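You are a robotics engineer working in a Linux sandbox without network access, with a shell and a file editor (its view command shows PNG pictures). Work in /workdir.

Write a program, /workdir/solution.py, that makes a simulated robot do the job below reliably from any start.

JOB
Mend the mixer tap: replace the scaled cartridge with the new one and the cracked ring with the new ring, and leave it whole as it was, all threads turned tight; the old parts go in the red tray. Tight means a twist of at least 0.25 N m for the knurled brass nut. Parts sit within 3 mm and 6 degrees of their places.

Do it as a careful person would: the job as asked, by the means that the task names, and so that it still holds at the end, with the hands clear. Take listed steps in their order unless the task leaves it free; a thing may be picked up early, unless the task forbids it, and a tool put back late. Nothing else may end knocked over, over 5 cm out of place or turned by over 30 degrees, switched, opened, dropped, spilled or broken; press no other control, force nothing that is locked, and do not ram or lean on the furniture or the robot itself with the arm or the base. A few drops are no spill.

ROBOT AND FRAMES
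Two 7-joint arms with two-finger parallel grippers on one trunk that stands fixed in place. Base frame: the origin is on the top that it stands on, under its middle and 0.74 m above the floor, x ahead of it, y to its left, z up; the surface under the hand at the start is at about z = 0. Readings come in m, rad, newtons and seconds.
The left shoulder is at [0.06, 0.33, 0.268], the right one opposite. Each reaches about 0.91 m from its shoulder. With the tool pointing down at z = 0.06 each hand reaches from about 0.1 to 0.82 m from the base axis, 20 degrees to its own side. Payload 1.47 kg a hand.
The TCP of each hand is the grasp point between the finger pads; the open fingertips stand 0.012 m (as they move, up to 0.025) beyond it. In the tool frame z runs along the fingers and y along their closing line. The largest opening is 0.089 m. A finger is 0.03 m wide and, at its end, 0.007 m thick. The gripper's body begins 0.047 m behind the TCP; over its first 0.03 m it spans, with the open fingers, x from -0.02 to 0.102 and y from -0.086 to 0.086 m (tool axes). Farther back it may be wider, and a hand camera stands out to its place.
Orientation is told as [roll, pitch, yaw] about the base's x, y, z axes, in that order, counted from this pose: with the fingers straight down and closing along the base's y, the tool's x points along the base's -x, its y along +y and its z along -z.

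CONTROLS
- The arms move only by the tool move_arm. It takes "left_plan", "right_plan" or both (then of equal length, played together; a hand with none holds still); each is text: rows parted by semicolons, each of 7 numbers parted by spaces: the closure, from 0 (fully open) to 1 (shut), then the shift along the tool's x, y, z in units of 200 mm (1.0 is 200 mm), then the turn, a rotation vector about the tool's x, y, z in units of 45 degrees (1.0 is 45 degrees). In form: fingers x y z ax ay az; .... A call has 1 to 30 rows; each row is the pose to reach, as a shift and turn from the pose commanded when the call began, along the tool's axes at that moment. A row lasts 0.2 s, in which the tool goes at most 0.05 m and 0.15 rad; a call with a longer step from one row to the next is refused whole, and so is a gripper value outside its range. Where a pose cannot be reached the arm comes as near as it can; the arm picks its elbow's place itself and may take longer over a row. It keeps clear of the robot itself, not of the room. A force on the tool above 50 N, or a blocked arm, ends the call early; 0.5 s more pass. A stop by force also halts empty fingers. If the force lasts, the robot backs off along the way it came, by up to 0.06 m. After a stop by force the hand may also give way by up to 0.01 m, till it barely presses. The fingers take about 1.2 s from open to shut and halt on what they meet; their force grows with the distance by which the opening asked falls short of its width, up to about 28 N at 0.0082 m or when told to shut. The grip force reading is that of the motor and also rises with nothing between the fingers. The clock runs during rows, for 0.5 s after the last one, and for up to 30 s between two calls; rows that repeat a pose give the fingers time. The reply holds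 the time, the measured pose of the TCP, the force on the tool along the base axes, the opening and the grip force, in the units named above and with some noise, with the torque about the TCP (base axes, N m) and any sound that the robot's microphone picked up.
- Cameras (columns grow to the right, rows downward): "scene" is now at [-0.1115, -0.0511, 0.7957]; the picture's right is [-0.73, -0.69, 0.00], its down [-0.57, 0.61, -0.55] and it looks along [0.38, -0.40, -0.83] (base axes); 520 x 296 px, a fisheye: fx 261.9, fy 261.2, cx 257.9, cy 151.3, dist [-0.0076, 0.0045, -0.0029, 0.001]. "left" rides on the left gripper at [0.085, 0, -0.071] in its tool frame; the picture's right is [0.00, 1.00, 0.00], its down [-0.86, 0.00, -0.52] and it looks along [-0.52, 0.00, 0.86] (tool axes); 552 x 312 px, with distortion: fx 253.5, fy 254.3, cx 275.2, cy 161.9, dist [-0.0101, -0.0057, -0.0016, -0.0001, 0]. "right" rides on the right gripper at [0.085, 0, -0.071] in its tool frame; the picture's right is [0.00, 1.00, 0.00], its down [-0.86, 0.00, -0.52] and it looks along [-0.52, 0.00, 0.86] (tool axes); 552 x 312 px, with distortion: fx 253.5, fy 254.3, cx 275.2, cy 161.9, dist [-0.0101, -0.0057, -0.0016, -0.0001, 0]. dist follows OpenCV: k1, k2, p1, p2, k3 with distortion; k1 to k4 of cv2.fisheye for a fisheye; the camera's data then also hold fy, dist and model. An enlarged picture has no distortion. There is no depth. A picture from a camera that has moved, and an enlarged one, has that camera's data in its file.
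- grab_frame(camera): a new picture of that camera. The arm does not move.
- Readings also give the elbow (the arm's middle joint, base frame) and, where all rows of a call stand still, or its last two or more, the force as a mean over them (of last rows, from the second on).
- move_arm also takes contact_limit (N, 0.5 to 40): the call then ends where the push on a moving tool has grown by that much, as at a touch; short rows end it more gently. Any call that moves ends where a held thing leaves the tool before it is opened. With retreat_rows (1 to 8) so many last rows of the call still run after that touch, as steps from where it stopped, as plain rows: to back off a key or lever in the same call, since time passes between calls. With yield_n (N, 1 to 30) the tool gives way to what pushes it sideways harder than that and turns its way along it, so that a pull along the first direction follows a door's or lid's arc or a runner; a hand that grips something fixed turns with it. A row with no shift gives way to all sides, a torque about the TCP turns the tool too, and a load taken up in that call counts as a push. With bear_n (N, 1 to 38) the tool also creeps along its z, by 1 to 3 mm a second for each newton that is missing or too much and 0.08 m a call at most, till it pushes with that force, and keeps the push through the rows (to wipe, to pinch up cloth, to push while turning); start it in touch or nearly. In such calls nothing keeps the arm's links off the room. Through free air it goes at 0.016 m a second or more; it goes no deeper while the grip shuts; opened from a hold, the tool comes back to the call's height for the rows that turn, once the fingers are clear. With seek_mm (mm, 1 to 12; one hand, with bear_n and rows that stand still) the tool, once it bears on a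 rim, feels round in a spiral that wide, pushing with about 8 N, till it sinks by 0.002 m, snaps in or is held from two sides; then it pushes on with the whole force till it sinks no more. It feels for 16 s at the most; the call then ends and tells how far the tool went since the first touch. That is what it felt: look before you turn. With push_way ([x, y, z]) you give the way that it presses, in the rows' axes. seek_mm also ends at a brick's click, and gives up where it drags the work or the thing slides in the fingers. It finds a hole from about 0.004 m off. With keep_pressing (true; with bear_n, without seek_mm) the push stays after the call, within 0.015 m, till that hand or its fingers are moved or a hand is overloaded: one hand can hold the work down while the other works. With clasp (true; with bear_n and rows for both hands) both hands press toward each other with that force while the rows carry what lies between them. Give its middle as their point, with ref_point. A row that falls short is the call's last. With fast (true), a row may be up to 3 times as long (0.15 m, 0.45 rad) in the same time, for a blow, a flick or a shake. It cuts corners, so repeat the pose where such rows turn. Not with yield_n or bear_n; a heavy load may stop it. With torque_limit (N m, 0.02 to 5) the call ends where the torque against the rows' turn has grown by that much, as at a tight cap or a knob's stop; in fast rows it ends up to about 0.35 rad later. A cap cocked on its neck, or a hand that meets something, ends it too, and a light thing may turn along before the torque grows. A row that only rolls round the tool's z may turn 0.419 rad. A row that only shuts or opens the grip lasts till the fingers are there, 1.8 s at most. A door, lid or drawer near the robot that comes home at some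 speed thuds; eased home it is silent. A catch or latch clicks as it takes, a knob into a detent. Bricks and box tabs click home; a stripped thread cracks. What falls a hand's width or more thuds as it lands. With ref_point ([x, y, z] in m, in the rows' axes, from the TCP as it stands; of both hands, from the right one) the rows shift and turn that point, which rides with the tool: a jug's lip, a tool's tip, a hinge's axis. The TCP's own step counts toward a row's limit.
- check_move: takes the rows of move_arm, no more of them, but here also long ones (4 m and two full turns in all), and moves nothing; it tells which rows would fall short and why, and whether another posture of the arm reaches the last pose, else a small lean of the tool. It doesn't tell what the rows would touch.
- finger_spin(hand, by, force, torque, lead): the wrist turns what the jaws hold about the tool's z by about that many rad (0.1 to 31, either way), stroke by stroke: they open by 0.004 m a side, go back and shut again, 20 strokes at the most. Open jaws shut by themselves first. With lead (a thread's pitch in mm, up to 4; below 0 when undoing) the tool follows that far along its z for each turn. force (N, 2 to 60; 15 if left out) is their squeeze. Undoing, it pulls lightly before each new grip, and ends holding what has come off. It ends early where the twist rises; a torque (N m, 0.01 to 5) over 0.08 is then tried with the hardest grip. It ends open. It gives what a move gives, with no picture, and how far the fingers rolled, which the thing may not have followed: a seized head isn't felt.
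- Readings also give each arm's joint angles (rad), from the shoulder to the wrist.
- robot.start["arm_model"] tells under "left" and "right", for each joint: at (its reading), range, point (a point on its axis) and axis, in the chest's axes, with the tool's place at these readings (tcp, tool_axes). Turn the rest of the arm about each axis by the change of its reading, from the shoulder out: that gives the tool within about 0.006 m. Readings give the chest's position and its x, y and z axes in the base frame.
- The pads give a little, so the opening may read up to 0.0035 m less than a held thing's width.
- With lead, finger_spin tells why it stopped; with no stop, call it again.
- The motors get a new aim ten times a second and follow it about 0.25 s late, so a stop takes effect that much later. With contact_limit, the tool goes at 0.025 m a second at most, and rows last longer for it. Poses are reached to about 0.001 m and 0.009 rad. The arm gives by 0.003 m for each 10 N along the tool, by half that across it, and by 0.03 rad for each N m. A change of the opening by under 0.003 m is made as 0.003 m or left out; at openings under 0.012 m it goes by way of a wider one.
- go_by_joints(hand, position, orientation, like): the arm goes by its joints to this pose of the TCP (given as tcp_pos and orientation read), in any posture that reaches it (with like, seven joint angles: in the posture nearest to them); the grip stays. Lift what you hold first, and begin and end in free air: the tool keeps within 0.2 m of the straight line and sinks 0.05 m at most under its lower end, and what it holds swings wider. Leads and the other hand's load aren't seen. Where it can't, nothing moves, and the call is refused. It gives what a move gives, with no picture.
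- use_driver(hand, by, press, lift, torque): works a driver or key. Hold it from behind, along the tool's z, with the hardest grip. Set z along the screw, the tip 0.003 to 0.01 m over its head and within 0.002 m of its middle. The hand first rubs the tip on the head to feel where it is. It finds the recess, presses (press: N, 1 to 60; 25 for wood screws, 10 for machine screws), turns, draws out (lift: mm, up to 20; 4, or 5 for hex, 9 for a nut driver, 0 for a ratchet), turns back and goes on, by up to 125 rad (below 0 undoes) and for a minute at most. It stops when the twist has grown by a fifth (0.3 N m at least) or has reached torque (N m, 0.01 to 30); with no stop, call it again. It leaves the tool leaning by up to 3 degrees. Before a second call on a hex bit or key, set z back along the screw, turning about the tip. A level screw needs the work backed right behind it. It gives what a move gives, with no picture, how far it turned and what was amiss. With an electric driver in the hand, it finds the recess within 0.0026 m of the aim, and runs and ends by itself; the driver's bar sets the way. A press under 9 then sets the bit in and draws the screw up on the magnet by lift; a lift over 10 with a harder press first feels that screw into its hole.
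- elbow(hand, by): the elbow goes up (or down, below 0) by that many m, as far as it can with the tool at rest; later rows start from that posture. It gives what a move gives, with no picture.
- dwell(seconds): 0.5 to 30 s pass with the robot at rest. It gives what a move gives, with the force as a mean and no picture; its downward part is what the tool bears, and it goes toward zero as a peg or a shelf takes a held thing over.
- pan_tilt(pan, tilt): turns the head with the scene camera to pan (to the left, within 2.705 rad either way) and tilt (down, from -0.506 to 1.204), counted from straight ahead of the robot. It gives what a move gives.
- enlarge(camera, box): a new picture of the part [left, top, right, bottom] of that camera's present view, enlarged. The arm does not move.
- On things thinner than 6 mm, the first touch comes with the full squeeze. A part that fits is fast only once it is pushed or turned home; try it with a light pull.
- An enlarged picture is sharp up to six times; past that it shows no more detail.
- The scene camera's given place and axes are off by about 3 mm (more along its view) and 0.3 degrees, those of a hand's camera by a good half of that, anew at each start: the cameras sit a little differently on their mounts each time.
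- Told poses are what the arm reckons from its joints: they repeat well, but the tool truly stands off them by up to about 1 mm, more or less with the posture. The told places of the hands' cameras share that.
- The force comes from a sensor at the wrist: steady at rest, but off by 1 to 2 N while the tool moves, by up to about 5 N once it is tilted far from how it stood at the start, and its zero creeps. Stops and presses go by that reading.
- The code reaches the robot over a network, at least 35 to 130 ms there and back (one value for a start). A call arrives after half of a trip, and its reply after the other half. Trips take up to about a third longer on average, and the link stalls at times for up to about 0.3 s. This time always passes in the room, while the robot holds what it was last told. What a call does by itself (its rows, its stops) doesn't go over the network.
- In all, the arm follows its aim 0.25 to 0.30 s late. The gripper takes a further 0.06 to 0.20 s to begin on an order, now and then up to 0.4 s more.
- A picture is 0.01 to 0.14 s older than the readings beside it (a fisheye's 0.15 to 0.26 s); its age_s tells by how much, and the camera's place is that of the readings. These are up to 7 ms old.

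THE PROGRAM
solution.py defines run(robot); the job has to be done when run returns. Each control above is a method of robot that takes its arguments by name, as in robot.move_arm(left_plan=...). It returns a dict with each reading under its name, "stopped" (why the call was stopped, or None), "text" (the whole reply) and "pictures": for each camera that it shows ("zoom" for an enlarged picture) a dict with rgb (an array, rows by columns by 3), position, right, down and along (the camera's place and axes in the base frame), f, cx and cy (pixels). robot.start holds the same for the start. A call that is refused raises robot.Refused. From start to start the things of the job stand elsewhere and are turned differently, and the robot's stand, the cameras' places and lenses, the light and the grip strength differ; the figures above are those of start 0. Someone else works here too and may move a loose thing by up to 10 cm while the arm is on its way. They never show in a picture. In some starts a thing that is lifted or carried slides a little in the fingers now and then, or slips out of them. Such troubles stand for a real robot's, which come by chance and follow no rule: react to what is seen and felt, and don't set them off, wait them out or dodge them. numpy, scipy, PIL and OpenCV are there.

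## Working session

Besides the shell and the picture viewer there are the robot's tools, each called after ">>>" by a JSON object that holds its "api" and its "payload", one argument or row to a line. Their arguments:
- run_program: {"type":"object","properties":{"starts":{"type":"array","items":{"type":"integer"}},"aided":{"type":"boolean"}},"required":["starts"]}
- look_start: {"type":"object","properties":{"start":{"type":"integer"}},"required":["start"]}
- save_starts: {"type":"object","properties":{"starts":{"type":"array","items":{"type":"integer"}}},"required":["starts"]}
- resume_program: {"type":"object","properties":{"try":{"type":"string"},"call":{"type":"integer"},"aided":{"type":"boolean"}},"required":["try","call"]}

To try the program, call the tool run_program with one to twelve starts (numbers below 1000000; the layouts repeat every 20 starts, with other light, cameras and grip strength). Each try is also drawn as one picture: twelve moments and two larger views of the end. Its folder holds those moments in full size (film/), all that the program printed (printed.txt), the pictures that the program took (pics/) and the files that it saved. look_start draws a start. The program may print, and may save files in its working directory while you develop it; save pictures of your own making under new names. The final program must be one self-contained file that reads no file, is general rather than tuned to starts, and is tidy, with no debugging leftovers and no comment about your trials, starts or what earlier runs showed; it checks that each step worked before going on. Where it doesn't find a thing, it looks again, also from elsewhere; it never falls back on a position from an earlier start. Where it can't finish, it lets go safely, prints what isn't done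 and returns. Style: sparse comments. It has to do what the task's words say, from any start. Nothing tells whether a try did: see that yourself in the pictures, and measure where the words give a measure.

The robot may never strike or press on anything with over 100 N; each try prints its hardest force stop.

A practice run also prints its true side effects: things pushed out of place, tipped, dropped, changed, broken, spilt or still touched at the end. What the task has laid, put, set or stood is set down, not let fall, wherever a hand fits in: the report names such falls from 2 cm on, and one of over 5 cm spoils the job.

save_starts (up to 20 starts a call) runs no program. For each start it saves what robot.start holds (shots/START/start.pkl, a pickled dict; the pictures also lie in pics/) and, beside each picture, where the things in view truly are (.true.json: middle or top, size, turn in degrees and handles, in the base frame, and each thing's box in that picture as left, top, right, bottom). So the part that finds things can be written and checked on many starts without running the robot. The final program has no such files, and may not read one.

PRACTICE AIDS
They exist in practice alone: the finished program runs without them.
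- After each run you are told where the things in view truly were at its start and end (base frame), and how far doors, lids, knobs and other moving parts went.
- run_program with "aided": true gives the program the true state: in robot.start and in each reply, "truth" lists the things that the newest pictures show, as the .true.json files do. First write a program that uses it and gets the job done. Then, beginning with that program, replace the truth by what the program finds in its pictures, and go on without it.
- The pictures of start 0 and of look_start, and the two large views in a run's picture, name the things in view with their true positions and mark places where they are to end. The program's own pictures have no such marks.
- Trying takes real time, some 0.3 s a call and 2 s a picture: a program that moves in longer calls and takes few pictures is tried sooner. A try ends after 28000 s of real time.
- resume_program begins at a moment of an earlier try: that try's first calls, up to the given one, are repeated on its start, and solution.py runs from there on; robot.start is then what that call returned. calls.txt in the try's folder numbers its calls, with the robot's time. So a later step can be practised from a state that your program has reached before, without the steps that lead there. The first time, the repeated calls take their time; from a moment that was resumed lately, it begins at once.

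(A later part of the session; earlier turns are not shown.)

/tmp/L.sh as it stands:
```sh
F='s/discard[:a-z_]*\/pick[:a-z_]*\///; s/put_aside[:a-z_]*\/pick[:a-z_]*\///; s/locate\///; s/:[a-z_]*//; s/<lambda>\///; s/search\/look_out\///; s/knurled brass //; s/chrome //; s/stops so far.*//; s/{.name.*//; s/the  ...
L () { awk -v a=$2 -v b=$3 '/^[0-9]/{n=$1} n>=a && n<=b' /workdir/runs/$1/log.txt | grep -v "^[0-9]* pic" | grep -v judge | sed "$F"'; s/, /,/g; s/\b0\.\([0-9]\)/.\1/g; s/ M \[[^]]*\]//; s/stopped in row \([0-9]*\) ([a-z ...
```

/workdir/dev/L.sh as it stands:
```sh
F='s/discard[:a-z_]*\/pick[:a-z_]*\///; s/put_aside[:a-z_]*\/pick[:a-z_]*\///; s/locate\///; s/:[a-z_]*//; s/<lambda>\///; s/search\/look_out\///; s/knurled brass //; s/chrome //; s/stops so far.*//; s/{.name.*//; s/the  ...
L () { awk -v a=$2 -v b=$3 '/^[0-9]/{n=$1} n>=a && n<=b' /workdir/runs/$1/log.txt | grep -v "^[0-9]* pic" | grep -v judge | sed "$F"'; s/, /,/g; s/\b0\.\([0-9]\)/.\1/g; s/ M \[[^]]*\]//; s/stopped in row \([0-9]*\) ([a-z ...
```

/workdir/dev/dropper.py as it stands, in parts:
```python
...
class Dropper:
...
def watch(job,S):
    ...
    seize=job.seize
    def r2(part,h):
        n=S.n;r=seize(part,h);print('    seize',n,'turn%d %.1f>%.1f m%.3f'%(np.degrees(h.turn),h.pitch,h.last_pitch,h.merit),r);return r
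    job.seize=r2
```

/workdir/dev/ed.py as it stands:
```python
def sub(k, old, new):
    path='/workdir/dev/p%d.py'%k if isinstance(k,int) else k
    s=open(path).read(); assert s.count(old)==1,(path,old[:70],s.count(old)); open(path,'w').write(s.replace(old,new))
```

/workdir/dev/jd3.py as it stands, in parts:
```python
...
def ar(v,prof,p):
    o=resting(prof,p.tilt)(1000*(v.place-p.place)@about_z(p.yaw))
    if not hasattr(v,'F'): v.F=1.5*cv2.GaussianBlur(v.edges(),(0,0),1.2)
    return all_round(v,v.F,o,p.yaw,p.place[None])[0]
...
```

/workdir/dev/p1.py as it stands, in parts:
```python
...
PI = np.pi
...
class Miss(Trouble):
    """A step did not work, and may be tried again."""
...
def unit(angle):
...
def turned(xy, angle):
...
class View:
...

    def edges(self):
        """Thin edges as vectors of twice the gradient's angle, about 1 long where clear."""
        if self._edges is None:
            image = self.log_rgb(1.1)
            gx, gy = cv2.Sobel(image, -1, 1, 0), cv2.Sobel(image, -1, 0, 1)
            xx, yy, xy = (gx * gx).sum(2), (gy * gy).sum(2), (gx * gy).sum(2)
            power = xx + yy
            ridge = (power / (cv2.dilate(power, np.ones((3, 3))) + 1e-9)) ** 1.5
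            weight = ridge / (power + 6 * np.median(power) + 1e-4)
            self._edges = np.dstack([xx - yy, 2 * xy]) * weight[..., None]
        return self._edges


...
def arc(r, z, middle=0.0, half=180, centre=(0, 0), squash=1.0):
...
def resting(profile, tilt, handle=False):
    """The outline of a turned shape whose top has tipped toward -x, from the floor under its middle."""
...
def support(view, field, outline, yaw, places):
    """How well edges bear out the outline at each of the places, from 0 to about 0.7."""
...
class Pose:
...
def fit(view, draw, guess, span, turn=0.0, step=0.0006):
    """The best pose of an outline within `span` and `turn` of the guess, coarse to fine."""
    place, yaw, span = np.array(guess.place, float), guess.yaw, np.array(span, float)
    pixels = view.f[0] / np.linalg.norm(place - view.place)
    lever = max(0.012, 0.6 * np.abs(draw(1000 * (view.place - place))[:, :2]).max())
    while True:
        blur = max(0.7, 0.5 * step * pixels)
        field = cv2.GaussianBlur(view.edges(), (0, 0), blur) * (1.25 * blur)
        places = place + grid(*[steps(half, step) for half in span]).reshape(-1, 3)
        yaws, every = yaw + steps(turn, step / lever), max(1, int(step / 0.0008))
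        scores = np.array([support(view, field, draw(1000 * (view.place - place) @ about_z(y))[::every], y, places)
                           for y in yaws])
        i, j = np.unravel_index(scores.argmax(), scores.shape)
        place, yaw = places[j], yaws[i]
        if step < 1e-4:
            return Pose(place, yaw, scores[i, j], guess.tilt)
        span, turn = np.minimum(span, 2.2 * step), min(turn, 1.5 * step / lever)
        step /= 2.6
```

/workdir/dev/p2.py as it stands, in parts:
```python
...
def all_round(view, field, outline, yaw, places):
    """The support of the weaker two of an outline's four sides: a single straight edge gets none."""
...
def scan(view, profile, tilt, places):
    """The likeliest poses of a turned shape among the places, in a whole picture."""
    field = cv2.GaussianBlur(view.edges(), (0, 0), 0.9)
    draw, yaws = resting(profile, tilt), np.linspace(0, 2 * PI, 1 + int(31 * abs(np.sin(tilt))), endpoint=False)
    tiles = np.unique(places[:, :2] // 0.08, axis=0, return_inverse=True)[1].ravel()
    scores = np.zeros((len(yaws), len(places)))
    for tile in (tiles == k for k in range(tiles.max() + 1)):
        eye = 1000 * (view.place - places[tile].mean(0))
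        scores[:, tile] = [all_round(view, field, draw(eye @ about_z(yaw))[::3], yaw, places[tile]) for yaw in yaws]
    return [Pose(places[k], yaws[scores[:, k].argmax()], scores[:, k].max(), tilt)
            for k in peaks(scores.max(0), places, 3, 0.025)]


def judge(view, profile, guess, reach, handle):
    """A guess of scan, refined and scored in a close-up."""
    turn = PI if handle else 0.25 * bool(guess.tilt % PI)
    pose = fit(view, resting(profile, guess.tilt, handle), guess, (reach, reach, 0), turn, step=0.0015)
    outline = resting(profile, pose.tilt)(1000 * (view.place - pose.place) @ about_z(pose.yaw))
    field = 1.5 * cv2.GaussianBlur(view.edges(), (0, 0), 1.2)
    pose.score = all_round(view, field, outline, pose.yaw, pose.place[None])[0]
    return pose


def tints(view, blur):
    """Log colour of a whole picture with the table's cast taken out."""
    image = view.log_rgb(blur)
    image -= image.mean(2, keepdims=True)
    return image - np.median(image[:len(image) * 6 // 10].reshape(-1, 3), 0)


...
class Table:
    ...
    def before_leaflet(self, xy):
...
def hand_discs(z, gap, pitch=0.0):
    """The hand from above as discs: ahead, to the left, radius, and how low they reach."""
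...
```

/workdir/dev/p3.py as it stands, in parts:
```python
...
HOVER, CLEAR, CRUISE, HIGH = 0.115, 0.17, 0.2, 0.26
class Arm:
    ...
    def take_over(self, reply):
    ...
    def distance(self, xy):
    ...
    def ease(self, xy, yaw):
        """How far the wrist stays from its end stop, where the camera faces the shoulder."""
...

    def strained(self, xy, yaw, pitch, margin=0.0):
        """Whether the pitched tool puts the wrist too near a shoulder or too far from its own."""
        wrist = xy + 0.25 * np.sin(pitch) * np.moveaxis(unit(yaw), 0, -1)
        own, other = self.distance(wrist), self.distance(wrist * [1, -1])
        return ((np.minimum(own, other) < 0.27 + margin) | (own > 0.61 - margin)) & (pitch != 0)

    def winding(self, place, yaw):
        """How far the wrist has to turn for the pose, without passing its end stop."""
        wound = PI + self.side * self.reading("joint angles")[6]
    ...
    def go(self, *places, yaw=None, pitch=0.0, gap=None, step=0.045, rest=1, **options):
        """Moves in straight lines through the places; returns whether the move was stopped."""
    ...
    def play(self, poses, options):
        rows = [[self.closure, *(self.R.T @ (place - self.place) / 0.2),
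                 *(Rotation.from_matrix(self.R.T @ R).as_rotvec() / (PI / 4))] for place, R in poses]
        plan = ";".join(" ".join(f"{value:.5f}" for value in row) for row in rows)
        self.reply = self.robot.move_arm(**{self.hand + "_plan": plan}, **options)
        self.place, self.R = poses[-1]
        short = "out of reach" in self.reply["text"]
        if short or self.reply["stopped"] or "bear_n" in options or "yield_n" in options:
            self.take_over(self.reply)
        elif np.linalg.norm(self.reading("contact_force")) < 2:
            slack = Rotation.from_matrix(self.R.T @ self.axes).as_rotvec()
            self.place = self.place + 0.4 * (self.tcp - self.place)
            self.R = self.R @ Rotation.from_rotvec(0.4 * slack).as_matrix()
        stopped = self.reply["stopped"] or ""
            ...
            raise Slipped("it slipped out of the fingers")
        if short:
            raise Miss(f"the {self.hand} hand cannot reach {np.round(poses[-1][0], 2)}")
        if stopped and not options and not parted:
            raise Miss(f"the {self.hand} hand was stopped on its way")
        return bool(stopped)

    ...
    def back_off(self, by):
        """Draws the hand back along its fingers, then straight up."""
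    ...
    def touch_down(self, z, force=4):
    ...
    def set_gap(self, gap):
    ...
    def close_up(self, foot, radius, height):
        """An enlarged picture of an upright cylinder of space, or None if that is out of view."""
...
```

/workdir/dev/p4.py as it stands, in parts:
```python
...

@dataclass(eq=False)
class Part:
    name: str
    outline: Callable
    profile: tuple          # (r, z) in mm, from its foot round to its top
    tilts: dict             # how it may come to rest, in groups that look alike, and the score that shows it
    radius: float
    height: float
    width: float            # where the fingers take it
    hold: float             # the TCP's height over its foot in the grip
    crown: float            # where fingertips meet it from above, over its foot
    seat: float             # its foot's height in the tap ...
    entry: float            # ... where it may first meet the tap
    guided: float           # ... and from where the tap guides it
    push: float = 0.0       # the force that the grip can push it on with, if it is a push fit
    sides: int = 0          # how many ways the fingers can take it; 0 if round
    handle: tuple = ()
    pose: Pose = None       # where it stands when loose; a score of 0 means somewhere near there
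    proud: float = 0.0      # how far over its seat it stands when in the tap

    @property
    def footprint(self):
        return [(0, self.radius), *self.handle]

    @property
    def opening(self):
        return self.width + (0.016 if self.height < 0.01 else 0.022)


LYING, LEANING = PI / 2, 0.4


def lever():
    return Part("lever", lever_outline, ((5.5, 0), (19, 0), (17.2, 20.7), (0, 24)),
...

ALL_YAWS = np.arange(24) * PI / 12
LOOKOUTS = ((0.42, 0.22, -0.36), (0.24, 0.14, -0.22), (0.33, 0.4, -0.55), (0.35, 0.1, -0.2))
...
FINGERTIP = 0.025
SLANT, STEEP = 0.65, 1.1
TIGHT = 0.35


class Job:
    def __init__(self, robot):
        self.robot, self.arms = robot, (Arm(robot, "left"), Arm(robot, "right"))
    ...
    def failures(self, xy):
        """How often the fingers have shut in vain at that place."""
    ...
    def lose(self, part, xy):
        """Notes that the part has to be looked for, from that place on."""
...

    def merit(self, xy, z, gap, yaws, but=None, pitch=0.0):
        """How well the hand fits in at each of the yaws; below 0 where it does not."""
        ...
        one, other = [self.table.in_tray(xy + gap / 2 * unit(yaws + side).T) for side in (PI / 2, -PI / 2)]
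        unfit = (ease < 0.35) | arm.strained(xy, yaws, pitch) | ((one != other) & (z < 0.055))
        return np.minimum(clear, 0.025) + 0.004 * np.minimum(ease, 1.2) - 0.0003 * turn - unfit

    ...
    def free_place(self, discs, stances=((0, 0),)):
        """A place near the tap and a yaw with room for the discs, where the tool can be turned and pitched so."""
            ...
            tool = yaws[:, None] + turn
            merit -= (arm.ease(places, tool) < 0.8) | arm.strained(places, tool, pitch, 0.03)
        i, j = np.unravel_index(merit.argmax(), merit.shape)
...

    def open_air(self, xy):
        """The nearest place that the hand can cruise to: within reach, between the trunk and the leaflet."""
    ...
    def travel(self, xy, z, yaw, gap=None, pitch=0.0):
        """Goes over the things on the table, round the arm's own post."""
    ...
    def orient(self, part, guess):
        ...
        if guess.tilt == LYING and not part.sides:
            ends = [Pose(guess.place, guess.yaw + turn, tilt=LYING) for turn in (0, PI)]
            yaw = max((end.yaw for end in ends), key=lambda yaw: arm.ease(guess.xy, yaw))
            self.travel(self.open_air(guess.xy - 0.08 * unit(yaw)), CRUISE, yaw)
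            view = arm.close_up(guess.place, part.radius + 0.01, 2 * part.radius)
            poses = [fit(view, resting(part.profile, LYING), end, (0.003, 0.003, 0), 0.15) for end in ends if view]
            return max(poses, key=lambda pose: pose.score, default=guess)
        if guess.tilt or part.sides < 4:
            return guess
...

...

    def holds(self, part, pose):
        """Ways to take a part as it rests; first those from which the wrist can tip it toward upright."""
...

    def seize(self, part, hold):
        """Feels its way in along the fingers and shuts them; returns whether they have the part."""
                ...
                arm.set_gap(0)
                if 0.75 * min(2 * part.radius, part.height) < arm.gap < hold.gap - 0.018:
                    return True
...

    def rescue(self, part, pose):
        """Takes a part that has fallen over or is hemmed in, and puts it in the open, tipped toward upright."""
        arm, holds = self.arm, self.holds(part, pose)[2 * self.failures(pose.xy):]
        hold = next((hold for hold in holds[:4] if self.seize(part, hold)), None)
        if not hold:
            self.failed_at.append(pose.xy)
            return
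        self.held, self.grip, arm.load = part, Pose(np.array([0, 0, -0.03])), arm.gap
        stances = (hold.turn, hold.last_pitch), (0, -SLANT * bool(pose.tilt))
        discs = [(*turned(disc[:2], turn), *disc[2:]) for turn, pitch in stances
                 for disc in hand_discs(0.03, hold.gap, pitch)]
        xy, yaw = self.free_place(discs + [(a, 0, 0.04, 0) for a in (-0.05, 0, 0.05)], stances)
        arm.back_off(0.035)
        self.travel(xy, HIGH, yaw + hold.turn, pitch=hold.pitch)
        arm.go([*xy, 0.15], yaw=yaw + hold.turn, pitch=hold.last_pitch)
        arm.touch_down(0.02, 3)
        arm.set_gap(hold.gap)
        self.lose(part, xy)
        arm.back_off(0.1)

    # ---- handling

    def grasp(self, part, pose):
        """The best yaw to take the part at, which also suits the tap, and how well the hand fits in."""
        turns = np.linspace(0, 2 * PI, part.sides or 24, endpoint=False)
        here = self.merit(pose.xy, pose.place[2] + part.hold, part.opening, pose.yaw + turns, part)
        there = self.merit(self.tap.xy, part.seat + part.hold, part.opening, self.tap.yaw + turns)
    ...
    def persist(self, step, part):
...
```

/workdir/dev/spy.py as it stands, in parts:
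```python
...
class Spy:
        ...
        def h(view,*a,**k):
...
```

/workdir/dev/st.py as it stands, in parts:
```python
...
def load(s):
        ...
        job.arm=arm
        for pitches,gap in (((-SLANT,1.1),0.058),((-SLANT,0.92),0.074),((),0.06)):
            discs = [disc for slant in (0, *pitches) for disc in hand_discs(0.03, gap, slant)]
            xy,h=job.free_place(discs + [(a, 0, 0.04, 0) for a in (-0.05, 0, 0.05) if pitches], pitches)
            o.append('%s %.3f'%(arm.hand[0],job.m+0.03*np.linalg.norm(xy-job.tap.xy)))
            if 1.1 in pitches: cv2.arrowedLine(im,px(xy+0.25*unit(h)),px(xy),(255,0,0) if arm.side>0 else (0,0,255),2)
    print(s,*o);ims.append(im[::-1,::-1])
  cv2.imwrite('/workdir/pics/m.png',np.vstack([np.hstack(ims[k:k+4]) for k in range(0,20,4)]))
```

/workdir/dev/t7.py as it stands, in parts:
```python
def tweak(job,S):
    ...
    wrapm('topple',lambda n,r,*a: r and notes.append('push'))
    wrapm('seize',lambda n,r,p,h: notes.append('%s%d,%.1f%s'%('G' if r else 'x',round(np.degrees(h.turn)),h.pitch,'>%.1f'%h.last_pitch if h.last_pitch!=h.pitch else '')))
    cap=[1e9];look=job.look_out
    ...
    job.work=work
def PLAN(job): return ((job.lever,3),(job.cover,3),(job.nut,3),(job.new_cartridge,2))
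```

```bash
cd /workdir/dev; python3 - <<'E'
from ed import sub
sub(2,'''def tints(view, blur):''','''def shows_bore(view, profile, guess):
    """Whether the hole in the top of a turned shape that lies on its side is at the end where the guess has it."""
    (r, top), radius = profile[-1], max(profile)[0]
    bore = arc(r, -top / 2, centre=(radius, 0))[:, [2, 1, 0, 5, 4, 3]]
    pose = judge(view, profile, guess, 0.004, False)
    return support(view, view.field(2.5), bore, pose.yaw, pose.place[None])[0] > 0.13


def tints(view, blur):''')
sub(2,'''    field = 1.5 * cv2.GaussianBlur(view.edges(), (0, 0), 1.2)
    pose.score = all_round(view, field, outline''','''    pose.score = all_round(view, view.field(1.2), outline''')
sub(2,"    field = cv2.GaussianBlur(view.edges(), (0, 0), 0.9)\n","    field = view.field(0.9)\n")
sub(1,'''        blur = max(0.7, 0.5 * step * pixels)
        field = cv2.GaussianBlur(view.edges(), (0, 0), blur) * (1.25 * blur)
''','''        field = view.field(max(0.7, 0.5 * step * pixels))
''')
sub(1,'''    def edges(self):
        """Thin edges as vectors of twice the gradient's angle, about 1 long where clear."""''','''    def field(self, blur):
        """Edges, spread by the blur, as vectors of twice the gradient's angle, about 1 long where clear."""''')
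sub(1,"        return self._edges\n","        return 1.25 * blur * cv2.GaussianBlur(self._edges, (0, 0), blur)\n")
sub(3,'''    def strained(self, xy, yaw, pitch, margin=0.0):
        """Whether the pitched tool puts the wrist too near a shoulder or too far from its own."""
        wrist = xy + 0.25 * np.sin(pitch) * np.moveaxis(unit(yaw), 0, -1)
        own, other = self.distance(wrist), self.distance(wrist * [1, -1])
        return ((np.minimum(own, other) < 0.27 + margin) | (own > 0.61 - margin)) & (pitch != 0)

''','')
sub(3,'''        if short:
            raise Miss(''','''        if short:
            self.take_over(self.robot.elbow(hand=self.hand, by=0.2))
            raise Miss(''')
sub(4,'''    def merit(self, xy''','''    def strained(self, xy, yaw, pitch, margin=0.0):
        """Whether the pitched tool puts the wrist over the leaflet, too near a shoulder or too far from its own."""
        wrist = xy + 0.25 * np.sin(pitch) * np.moveaxis(unit(yaw), 0, -1)
        spare = np.min([self.table.before_leaflet(wrist), 0.61 - self.arm.distance(wrist),
                        *[arm.distance(wrist) - 0.27 for arm in self.arms]], 0)
        return (spare < margin) & (pitch != 0)

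    def merit(self, xy''')
sub(4,"arm.strained(xy, yaws, pitch)","self.strained(xy, yaws, pitch)")
sub(4,"arm.strained(places, tool, pitch, 0.03)","self.strained(places, tool, pitch, 0.025)")
sub(4,'''            ends = [Pose(guess.place, guess.yaw + turn, tilt=LYING) for turn in (0, PI)]
            yaw = max((end.yaw for end in ends), key=lambda yaw: arm.ease(guess.xy, yaw))
            self.travel(self.open_air(guess.xy - 0.08 * unit(yaw)), CRUISE, yaw)
            view = arm.close_up(guess.place, part.radius + 0.01, 2 * part.radius)
            poses = [fit(view, resting(part.profile, LYING), end, (0.003, 0.003, 0), 0.15) for end in ends if view]
            return max(poses, key=lambda pose: pose.score, default=guess)
''','''            ends = {yaw: self.open_air(guess.xy - 0.08 * unit(yaw)) for yaw in (guess.yaw, guess.yaw + PI)}
            yaw = max(ends, key=lambda yaw: (guess.xy - ends[yaw]) @ unit(yaw) + min(arm.ease(ends[yaw], yaw), 0.4))
            self.travel(ends[yaw], CRUISE, yaw)
            view = arm.close_up(guess.place, part.radius + 0.01, 2 * part.radius)
            top_first = view and shows_bore(view, part.profile, Pose(guess.place, yaw, tilt=LYING))
            return Pose(guess.place, yaw if top_first else yaw + PI, guess.score, LYING)
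''')
s=open('p4.py').read()
a=s.index('@dataclass\nclass Hold');b=s.index("ALL_YAWS = np")
s=s[:a]+s[b:]
a=s.index("    def holds(self");b=s.index("    def seize(")
s=s[:a]+'''    def rate(self, part, hold):
        """How good a hold is; best are those that tip the part toward upright."""
        merit = self.merit(hold.place[:2], hold.place[2], hold.gap, np.array([hold.yaw]), part, hold.pitch)[0]
        return merit + (hold.tips and merit > -0.008) - 0.01 * abs(np.sin(2 * hold.turn)) - 0.005 * abs(hold.pitch)

'''+s[b:]
a=s.index("    def rescue(self");b=s.index("    # ---- handling")
s=s[:a]+'''    def rescue(self, part, pose):
        """Takes a part that has fallen over or is hemmed in, and puts it in the open, tipped toward upright."""
        arm, merits = self.arm, {hold: self.rate(part, hold) for hold in holds(part, pose)}
        best = sorted(merits, key=merits.get, reverse=True)[2 * self.failures(pose.xy):]
        hold = next((hold for hold in best[:4] if merits[hold] > -0.5 and self.seize(part, hold)), None)
        if not hold:
            self.failed_at.append(pose.xy)
            return
        self.held, self.grip, arm.load = part, Pose(np.array([0, 0, -0.03])), arm.gap
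        last = STEEP if hold.tips else hold.pitch
        stances = (hold.turn, last), (0, -SLANT if pose.tilt and not hold.tips else 0)
        discs = [(*turned(disc[:2], turn), *disc[2:]) for turn, pitch in stances
                 for disc in hand_discs(0.03, hold.gap, pitch)]
        for a, r in part.footprint:
            middle = pose.xy + a * unit(pose.yaw + abs(pose.tilt)) - hold.place[:2]
            discs.append((*turned(middle, hold.turn - hold.yaw), r + 0.025, 0))
        xy, yaw = self.free_place(discs, stances)
        arm.back_off(0.035)
        self.travel(xy, HIGH, yaw + hold.turn, pitch=hold.pitch)
        arm.go([*xy, 0.12], yaw=yaw + hold.turn, pitch=last)
        arm.touch_down(0.02, 3)
        arm.set_gap(hold.gap)
        self.lose(part, xy)
        arm.back_off(0.1)

'''+s[b:]
open('p4.py','w').write(s)
sub(4,"if 0.75 * min(2 * part.radius, part.height) < arm.gap < hold.gap - 0.018:","if hold.least < arm.gap < hold.gap - 0.018:")
sub(4,"def seize(self, part, hold):","def seize(self, hold):")
sub(4,"self.seize(part, hold)","self.seize(hold)")
sub(4,"SLANT, STEEP = 0.65, 1.1\n","SLANT, STEEP = 0.65, 0.95\n")
sub(4,'''class Job:
''','''@dataclass(eq=False)
class Hold:
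    """A way to take a fallen part."""
    place: np.ndarray
    yaw: float
    turn: float             # from the yaw at which the wrist can tip the part
    gap: float
    least: float            # the fingers' gap when they have it
    pitch: float = 0.0
    tips: bool = False


def holds(part, pose):
    """The ways to take a part as it rests, round its body or by its handle."""
    lying, inverted, handle = abs(pose.tilt) == LYING, pose.tilt == PI, pose.yaw + abs(pose.tilt)
    half = part.height / 2 if lying else part.radius
    for pitch, k in product((-SLANT, 0.0, SLANT), range(12)):
        yaw, z = pose.yaw + k * PI / 6, 0.03 if pitch else 0.026
        if part.handle and inverted:
            k, z = (k + 3) % 6, z + 0.009
        turn = k * PI / 6 if part.handle or pose.tilt % PI else 0
        along_handle = part.handle and abs(np.sin(yaw - handle)) < 0.1
        if along_handle and not pitch:
            yield Hold(pose.place + [*0.06 * unit(handle), 0.026], yaw, turn, 0.04, 0.004)
        if along_handle or inverted or not part.handle:
            tips = not turn and (lying or inverted) and (pitch < 0 or lying and not (pitch or part.sides))
            place = pose.place + [*tips * np.sign(pitch) * (0.027 - half) * unit(yaw), z]
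            gap = 0.02 + max(2 * part.radius, lying * part.height * abs(np.sin(turn)))
            yield Hold(place, yaw, turn, gap, 0.75 * min(2 * part.radius, part.height), pitch, tips)


class Job:
''')
sub('/workdir/dev/t7.py',"lambda n,r,p,h: notes.append('%s%d,%.1f%s'%('G' if r else 'x',round(np.degrees(h.turn)),h.pitch,'>%.1f'%h.last_pitch if h.last_pitch!=h.pitch else ''))","lambda n,r,h: notes.append('%s%d,%.0f%s'%('G' if r else 'x',round(np.degrees(h.turn)),h.pitch,'T' if h.tips else 'h' if h.gap==0.04 else ''))")
sub('/workdir/dev/dropper.py',"def r2(part,h):","def r2(h):")
sub('/workdir/dev/dropper.py',"seize(part,h);print('    seize',n,'turn%d %.1f>%.1f m%.3f'%(np.degrees(h.turn),h.pitch,h.last_pitch,h.merit),r)","seize(h);print('    seize',n,'turn%d %.1f %s gap%.2f'%(np.degrees(h.turn),h.pitch,h.tips,h.gap),r)")
s=open('st.py').read()
s=s.replace("for pitches,gap in (((-SLANT,1.1),0.058),((-SLANT,0.92),0.074),((),0.06)):","for pitches,gap in (((-SLANT,0),0.074),((STEEP,0),0.074)):").replace("[(a, 0, 0.04, 0) for a in (-0.05, 0, 0.05) if pitches], pitches)","[(0,0,.05,0),(0,.078,.037,0)], [(0,p) for p in pitches])").replace("1.1 in","STEEP in").replace("print(s,*o)","print(s,*o,end=' | ')")
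open('st.py','w').write(s)
E
python3 st.py; sed -i 's/1.5\*cv2.GaussianBlur(v.edges(),(0,0),1.2)/v.field(1.2)/' jd3.py
```

```text
0 r 0.019 r 0.021 | 1 l 0.018 l 0.021 r 0.022 r 0.021 | 2 l 0.021 l 0.021 r 0.020 r 0.021 | 3 l 0.015 l 0.021 r 0.019 r 0.019 | 4 l -0.000 l 0.020 r 0.021 r 0.019 | 5 l 0.019 l 0.022 r 0.021 r 0.021 | 6 l 0.008 l 0.020 r 0.021 r 0.020 | 7 l 0.021 l 0.022 r 0.021 r 0.019 | 8 l 0.020 l 0.020 r 0.018 r 0.021 | 9 l 0.020 l 0.021 r 0.020 r 0.020 | 10 r 0.022 r 0.020 | 11 l 0.021 l 0.021 r 0.019 r 0.019 | 12 l 0.019 l 0.021 r 0.021 r 0.021 | 13 l 0.021 l 0.021 r 0.022 r 0.021 | 14 r 0.019 r 0.021 | 15 l 0.015 l 0.021 r 0.021 r 0.021 | 16 l 0.022 l 0.021 r 0.021 r 0.019 | 17 l 0.019 l 0.021 r 0.022 r 0.020 | 18 l 0.022 l 0.017 r 0.019 r 0.021 | 19 l 0.021 l 0.015 r 0.020 r 0.016 | 
```

```bash
cd /workdir/dev; python3 - <<'E'
from ed import sub
sub('/workdir/dev/t7.py',"            plain=0\n","            plain=0\n            if not count: job.persist(job.put_aside,part)\n")
s=open('t7.py').read();a=s.index("def PLAN")
open('t7.py','w').write(s[:a]+'''def PLAN(job):
    k=int(job.arms[0].lens['rgb'].astype(np.int64).sum())%3
    return (((job.lever,5),(job.cover,3)),((job.lever,0),(job.cover,0),(job.nut,5)),((job.new_cartridge,4),(job.new_ring,2),(job.lever,3)))[k]
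''')
E
cd ..; dev/mk dev/dropper.py dev/t7.py; python3 - <<'E'
import pickle,numpy as np
print([(s,int(pickle.load(open('/workdir/shots/%d/start.pkl'%s,'rb'))['pictures']['left']['rgb'].astype(np.int64).sum())%3) for s in range(20)])
E
```

```text
[(0, 2), (1, 1), (2, 0), (3, 2), (4, 2), (5, 2), (6, 1), (7, 1), (8, 1), (9, 1), (10, 1), (11, 1), (12, 1), (13, 0), (14, 2), (15, 2), (16, 1), (17, 0), (18, 2), (19, 1)]
```

>>> {"api": "run_program", "payload": {
  "starts": [2,13,6,9,0,15],
  "aided": true
}}

```text
start 2: the program ran to its end; ended at 826 s after 514 calls; force stops 1, the hardest at 50 N; side effects: mixer lever was dropped, not set down; pressed on wally- with the arm or base; picture: runs/032_start2/film.png
truly, at the start (base frame, m): mixer tap body middle [0.405, 0.065, 0.054], turned -126.0 degrees; new cartridge middle [0.407, 0.344, 0.037], turned -88.0 degrees; new ring middle [0.411, 0.274, 0.008], turned -88.0 degrees; chrome cover middle [0.441, 0.115, 0.113], turned -126.0 degrees; chrome lever middle [0.42, 0.087, 0.147], turned -126.0 degrees; scrap tray top [0.344, -0.27, 0.004], turned -76.0 degrees; red tray middle [0.344, -0.27, 0.013], turned -76.0 degrees; parts tray middle [0.41, 0.309, 0.006], turned -88.0 degrees; leaflet middle [0.632, -0.025, 0.133], turned -89.0 degrees
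truly, at the end (base frame, m): mixer tap body middle [0.403, 0.066, 0.054], turned -125.0 degrees; new cartridge middle [0.4, 0.348, 0.037], turned -84.0 degrees; new ring middle [0.451, 0.307, 0.008], turned -145.0 degrees; knurled brass nut middle [0.439, 0.117, 0.111], turned -125.0 degrees; chrome cover middle [0.423, 0.281, 0.024], turned -118.0 degrees; chrome lever middle [0.245, 0.228, 0.014], turned 171.0 degrees; scrap tray top [0.344, -0.27, 0.004], turned -76.0 degrees; parts tray middle [0.41, 0.308, 0.006], turned -87.0 degrees; leaflet middle [0.632, -0.025, 0.133], turned -89.0 degrees; red towel middle [0.498, 0.691, 0.023], its own corners [[0.538, 0.72, 0.006], [0.544, 0.808, 0.015], [0.511, 0.677, 0.056], [0.42, 0.573, 0.001]], 20% lying open
lever 86 ok 104[18]:-90/t90 push 116[8]:0/t24 G0,0h 135[7]:0/t0
lever 144 ok 167[19]:-90/t90 push 180[8]:0/t0
lever 189 ok 209[20]:180/t177 G0,-1T 242[21]:90/t90 push 255[8]:0/t0
cover 285 BAD 393[104]:0/t173 G0,-1 418[13]:180/t180 G0,-1T
cover 435 PICKFAIL the left hand was stopped on its way 455[14]:180/t180 G0,0 480[13]:180/t180 G0,-1T
finished
real 887 sim 826.4 calls 509

start 13: the program ran to its end; ended at 165 s after 135 calls; force stops 0; side effects: mixer cover is still touched; picture: runs/032_start13/film.png
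truly, at the start (base frame, m): mixer tap body middle [0.339, 0.012, 0.054], turned -140.0 degrees; new cartridge middle [0.385, 0.347, 0.037], turned -79.0 degrees; new ring middle [0.399, 0.279, 0.008], turned -79.0 degrees; chrome cover middle [0.386, 0.051, 0.113], turned -140.0 degrees; chrome lever middle [0.359, 0.029, 0.147], turned -140.0 degrees; scrap tray top [0.396, -0.224, 0.004], turned -90.0 degrees; red tray middle [0.396, -0.224, 0.013], turned -90.0 degrees; leaflet middle [0.588, 0.079, 0.133], turned -87.0 degrees; parts tray middle [0.393, 0.313, 0.006], turned -79.0 degrees
truly, at the end (base frame, m): mixer tap body middle [0.338, 0.012, 0.054], turned -140.0 degrees; new cartridge middle [0.385, 0.347, 0.037], turned -79.0 degrees; new ring middle [0.399, 0.279, 0.008], turned -79.0 degrees; knurled brass nut middle [0.386, 0.052, 0.111], turned -140.0 degrees; chrome cover middle [0.3, 0.521, 0.389], turned 169.0 degrees; chrome lever middle [0.302, 0.138, 0.014], turned -121.0 degrees; scrap tray top [0.396, -0.224, 0.004], turned -90.0 degrees
gave up
real 169 sim 165.1 calls 135

start 6: the program ran to its end; ended at 1399 s after 703 calls; force stops 0; side effects: none; picture: runs/032_start6/film.png
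truly, at the start (base frame, m): mixer tap body middle [0.255, -0.184, 0.054], turned -94.0 degrees; new cartridge middle [0.244, 0.088, 0.037], turned -97.0 degrees; new ring middle [0.237, 0.018, 0.008], turned -97.0 degrees; chrome cover middle [0.26, -0.122, 0.113], turned -94.0 degrees; chrome lever middle [0.257, -0.157, 0.147], turned -94.0 degrees; leaflet middle [0.459, -0.196, 0.133], turned -87.0 degrees; parts tray middle [0.241, 0.053, 0.006], turned -97.0 degrees; red tray middle [0.271, -0.569, 0.013], turned -95.0 degrees
truly, at the end (base frame, m): mixer tap body middle [0.255, -0.184, 0.054], turned -94.0 degrees; new cartridge middle [0.457, -0.526, 0.015], turned 167.0 degrees; new ring middle [0.249, -0.002, 0.008], turned -99.0 degrees; chrome cover middle [0.259, -0.122, 0.113], turned -94.0 degrees; chrome lever middle [0.448, -0.582, 0.011], turned 119.0 degrees; scrap tray top [0.271, -0.569, 0.004], turned -95.0 degrees; red tray middle [0.271, -0.569, 0.013], turned -95.0 degrees; red towel middle [0.349, 0.44, 0.023], its own corners [[0.388, 0.47, 0.006], [0.394, 0.557, 0.015], [0.361, 0.427, 0.056], [0.271, 0.323, 0.001]], 20% lying open
new cartridge 60 FAIL cap 86[26]:90/t90 G0,0 113[15]:90/t90 G0,-1T 151[20]:90/t90 G0,0 179[15]:90/t90 G0,-1T 217[20]:90/t90 G0,0 245[15]:90/t90 G0,-1T 283[20]:90/t90 G0,0 ([0.441, -0.551, 0.014], 90)
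new ring 309 FAIL get the new ring intap ([0.253, -0.004, 0.008], 180)
lever 465 FAIL cap 483[18]:180/t177 G90,0 516[20]:180/t160 x0,-1T x0,0 x90,0 x90,0h 623[79]:180/t177 G0,-1T 657[16]:180/t177 G90,0 689[20]:180/t177 G90,0 ([0.448, -0.582, 0.011], 177)
finished
real 1469 sim 1399.2 calls 700

start 9: the program ran to its end; ended at 1068 s after 687 calls; force stops 0; side effects: mixer nut on the floor; mixer nut was dropped, not set down; picture: runs/032_start9/film.png
truly, at the start (base frame, m): mixer tap body middle [0.266, 0.007, 0.054], turned -142.0 degrees; new cartridge middle [0.344, 0.312, 0.037], turned -101.0 degrees; new ring middle [0.333, 0.243, 0.008], turned -101.0 degrees; chrome cover middle [0.315, 0.046, 0.113], turned -142.0 degrees; chrome lever middle [0.287, 0.024, 0.147], turned -142.0 degrees; scrap tray top [0.381, -0.269, 0.004], turned -90.0 degrees; leaflet middle [0.567, 0.07, 0.133], turned -86.0 degrees; red tray middle [0.381, -0.269, 0.013], turned -90.0 degrees; parts tray middle [0.34, 0.277, 0.006], turned -101.0 degrees
truly, at the end (base frame, m): mixer tap body middle [0.264, 0.011, 0.054], turned -139.0 degrees; new cartridge middle [0.344, 0.31, 0.037], turned -99.0 degrees; new ring middle [0.333, 0.241, 0.008], turned -99.0 degrees; chrome cover middle [0.248, 0.156, 0.018], turned -89.0 degrees; chrome lever middle [0.339, -0.102, 0.014], turned -149.0 degrees; scaled cartridge middle [0.31, 0.052, 0.111], turned -139.0 degrees; cracked ring middle [0.311, 0.051, 0.116], turned -139.0 degrees; scrap tray top [0.381, -0.269, 0.004], turned -90.0 degrees; parts tray middle [0.339, 0.273, 0.006], turned -98.0 degrees; leaflet middle [0.569, 0.069, 0.133], turned -87.0 degrees; red towel middle [0.449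, 0.64, 0.023], its own corners [[0.488, 0.67, 0.006], [0.494, 0.757, 0.015], [0.461, 0.627, 0.056], [0.371, 0.523, 0.001]], 20% lying open
nut 139 ok 152[13]:180/t180 G0,0 176[13]:180/t180 G0,-1T 208[21]:90/t90 G0,0T 233[13]:0/t0
nut 242 ok 392[150]:90/t90 G180,0 425[20]:90/t90 G0,0T 450[13]:0/t0
nut 459 FAIL cap ([-0.981, 2.848, -0.717], 90)
finished
real 1270 sim 1061.8 calls 684

start 0: the program ran to its end; ended at 782 s after 480 calls; force stops 0; side effects: none; picture: runs/032_start0/film.png
truly, at the start (base frame, m): mixer tap body middle [0.233, -0.371, 0.054], turned -100.0 degrees; new cartridge middle [0.262, -0.045, 0.037], turned -109.0 degrees; new ring middle [0.241, -0.112, 0.008], turned -109.0 degrees; chrome cover middle [0.244, -0.31, 0.113], turned -100.0 degrees; chrome lever middle [0.237, -0.345, 0.147], turned -100.0 degrees; scrap tray top [0.298, -0.698, 0.004], turned -53.0 degrees; leaflet middle [0.468, -0.294, 0.133], turned -86.0 degrees; parts tray middle [0.252, -0.079, 0.006], turned -109.0 degrees
truly, at the end (base frame, m): mixer tap body middle [0.233, -0.371, 0.054], turned -100.0 degrees; new cartridge middle [0.333, -0.203, 0.014], turned 115.0 degrees; new ring middle [0.24, -0.112, 0.008], turned -117.0 degrees; chrome cover middle [0.244, -0.31, 0.113], turned -100.0 degrees; chrome lever middle [0.335, -0.288, 0.011], turned -66.0 degrees; scaled cartridge middle [0.242, -0.31, 0.111], turned -100.0 degrees; scrap tray top [0.298, -0.698, 0.004], turned -53.0 degrees; leaflet middle [0.468, -0.294, 0.133], turned -86.0 degrees; parts tray middle [0.25, -0.079, 0.006], turned -109.0 degrees
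new cartridge 62 ok 88[26]:90/t90 G0,-1T 136[36]:0/t0
new cartridge 146 FAIL he new cartridge 161[15]:90/t90 G180,0 intap ([0.291, -0.226, 0.016], 90)
lever 352 FAIL [0.35 0.01 0.28] 395[43]:180/t177 x90,0h G90,0 429[20]:180/t177 x0,-1T x0,0 G0,1 ([0.266, -0.27, 0.251], 157)
finished
real 813 sim 781.6 calls 475

start 15: the program ran to its end; ended at 1020 s after 617 calls; force stops 0; side effects: mixer nut was dropped, not set down; picture: runs/032_start15/film.png
truly, at the start (base frame, m): mixer tap body middle [0.309, -0.033, 0.054], turned -95.0 degrees; new cartridge middle [0.383, 0.297, 0.037], turned -100.0 degrees; new ring middle [0.373, 0.228, 0.008], turned -100.0 degrees; chrome cover middle [0.314, 0.029, 0.113], turned -95.0 degrees; chrome lever middle [0.311, -0.006, 0.147], turned -95.0 degrees; scrap tray top [0.321, -0.312, 0.004], turned -104.0 degrees; leaflet middle [0.525, -0.092, 0.133], turned -91.0 degrees; red tray middle [0.321, -0.312, 0.013], turned -104.0 degrees; parts tray middle [0.378, 0.263, 0.006], turned -100.0 degrees
truly, at the end (base frame, m): mixer tap body middle [0.308, -0.032, 0.054], turned -94.0 degrees; new cartridge middle [0.35, 0.314, 0.037], turned -82.0 degrees; new ring middle [0.375, 0.214, 0.008], turned -96.0 degrees; knurled brass nut middle [0.488, 0.408, 0.013], turned -157.0 degrees; chrome cover middle [0.262, 0.144, 0.018], turned -139.0 degrees; chrome lever middle [0.213, 0.085, 0.014], turned -89.0 degrees; scaled cartridge middle [0.311, 0.03, 0.111], turned -94.0 degrees; cracked ring middle [0.312, 0.03, 0.116], turned -94.0 degrees; scrap tray top [0.321, -0.312, 0.004], turned -104.0 degrees; parts tray middle [0.38, 0.25, 0.006], turned -96.0 degrees; red towel middle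 [0.448, 0.641, 0.023], its own corners [[0.488, 0.67, 0.006], [0.494, 0.758, 0.015], [0.461, 0.627, 0.056], [0.37, 0.523, 0.001]], 20% lying open
nut 134 ok 231[97]:157/t166 G0,0 256[13]:180/t170 G0,-1T 289[21]:90/t90 G0,0T 314[13]:0/t0
nut 324 ok 336[12]:0/t0 x0,0 G0,-1 364[13]:0/t0
nut 396 ok 422[26]:23/t164 x0,0 G180,0 454[13]:180/t180 G0,-1T 558[92]:90/t90 G0,0T 588[22]:90/t90 G0,0T 613[13]:0/t0
finished
real 1118 sim 1019.9 calls 613
```

```bash
cd /workdir; . dev/L.sh; grep -m2 -B4 "RAISE" runs/032_start13/log.txt | sed 's/M \[[^]]*\]//; s/put_aside[:a-z]*\///' | cut -c1-330; echo; grep -m1 -B3 -A2 "hardest press" runs/032_start2/log.txt | sed 's/M \[[^]]*\]//; s/[a-z_:\/]*locate\///' | cut -c1-330; echo;  grep -m2 -B3 "RAISE Miss the right hand cannot" runs/032_start0/log.txt | sed 's/M \[[^]]*\]//; s/[a-z_:\/]*locate\///' | cut -c1-330
```

```text
       fit cover_outline (211.1 96.5 22.5 y-165.4 s0.00) -> (211.7 97.1 25.0 y-165.4 s0.37)
88 117.3 park/set_down:cover l  {'contact_limit': 3} [0.2118, 0.0964, 0.0523] [0.0, -0.004, -2.623] F [0.0, 0.0, -0.3]  g 0.0525 26 left hand out of reach, approached as far as the arm can: row 3 (row 3: the arm would meet the robot's body; short by 0.003 m and 0.0 rad)
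      TRUTH chrome cover [0.212, 0.097, 0.034] -162.0 0 [0.016, 0.052]
89 118.2 park/set_down:cover l elbow {'by': 0.2} [0.2117, 0.0963, 0.0524] [0.0, -0.002, -2.623] F [0.0, -0.1, -0.4]  g 0.0525 26 left hand out of reach, approached as far as the arm can: row 1
      RAISE Miss the left hand cannot reach [0.21 0.1  0.02] park/set_down:cover
--
       fit cover_outline (212.3 95.7 18.2 y-165.0 s0.00) -> (212.2 95.9 24.2 y-165.0 s0.36)
94 122.8 park/set_down:cover l  {'contact_limit': 3} [0.2123, 0.0956, 0.0517] [0.0, -0.002, -2.615] F [-0.1, 0.0, -0.4]  g 0.0525 26 left hand out of reach, approached as far as the arm can: row 3 (row 3: the arm would meet the robot's body; short by 0.004 m and 0.0 rad)
      TRUTH chrome cover [0.213, 0.096, 0.034] -161.0 0 [0.015, 0.052]
95 123.7 park/set_down:cover l elbow {'by': 0.2} [0.2123, 0.0956, 0.0517] [0.0, -0.002, -2.615] F [-0.1, 0.0, -0.2]  g 0.0525 26 left hand out of reach, approached as far as the arm can: row 1
      RAISE Miss the left hand cannot reach [0.21 0.1  0.02] park/set_down:cover

      TRUTH chrome cover [0.247, 0.085, 0.245] 169.0 177 [0.226, 0.265]
425 699.0 rescue:cover/travel l   [0.5314, 0.3118, 0.2601] [-0.003, -0.651, 2.619] F [-0.6, 0.0, -0.4]  g 0.0525 27
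      TRUTH chrome cover [0.532, 0.31, 0.245] -131.0 177 [0.226, 0.265]
426 701.2 rescue:cover/travel l   [0.5644, 0.3133, 0.2633] [0.008, -0.658, 2.618] F [-0.4, 0.5, -0.6]  g 0.0525 28 the left wrist leant on something, up to 49 N hardest press of base, trunk or arm so far: 49 N stops so far: 1 stopped in row 5 (left hand): the arm was blocked (hand on something outside); the commanded pose is now
      TRUTH chrome cover [0.565, 0.312, 0.248] -130.0 177 [0.228, 0.268]
      RAISE Miss the left hand was stopped on its way rescue:cover/travel

       judge  (270.0 -106.0 4.0 y168.8 s0.09 t90) -> (262.4 -112.6 4.0 y145.2 s0.15 t90)
121 199.4 search/look_out:new_cartridge/travel r   [0.3454, 0.0438, 0.2339] [0.0, 0.007, -2.869] F [-0.2, 0.1, -0.1]  g 0.0888 0 right hand out of reach, approached as far as the arm can: row 6 (row 6: joint 6, 7 at its end (1 is at the shoulder); short by 0.002 m and 0.14 rad)
122 200.2 search/look_out:new_cartridge/travel r elbow {'by': 0.2} [0.3455, 0.0437, 0.2341] [-0.001, 0.007, -2.869] F [-0.1, 0.1, -0.2]  g 0.0888 0 right hand out of reach, approached as far as the arm can: row 1
      RAISE Miss the right hand cannot reach [0.35 0.05 0.24] search/look_out:new_cartridge/travel
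123 201.0 search/look_out:new_cartridge/travel r   [0.3455, 0.0437, 0.2341] [-0.001, 0.007, -2.878] F [0.1, -0.1, -0.2]  g 0.0888 0 right hand out of reach, approached as far as the arm can: row 1 (row 1: joint 6, 7 at its end (1 is at the shoulder); short by 0.001 m and 0.122 rad)
124 201.9 search/look_out:new_cartridge/travel r elbow {'by': 0.2} [0.3455, 0.0437, 0.234] [-0.001, 0.007, -2.878] F [0.1, 0.0, -0.1]  g 0.0888 0 right hand out of reach, approached as far as the arm can: row 1
      RAISE Miss the right hand cannot reach [0.35 0.05 0.23] search/look_out:new_cartridge/travel
```

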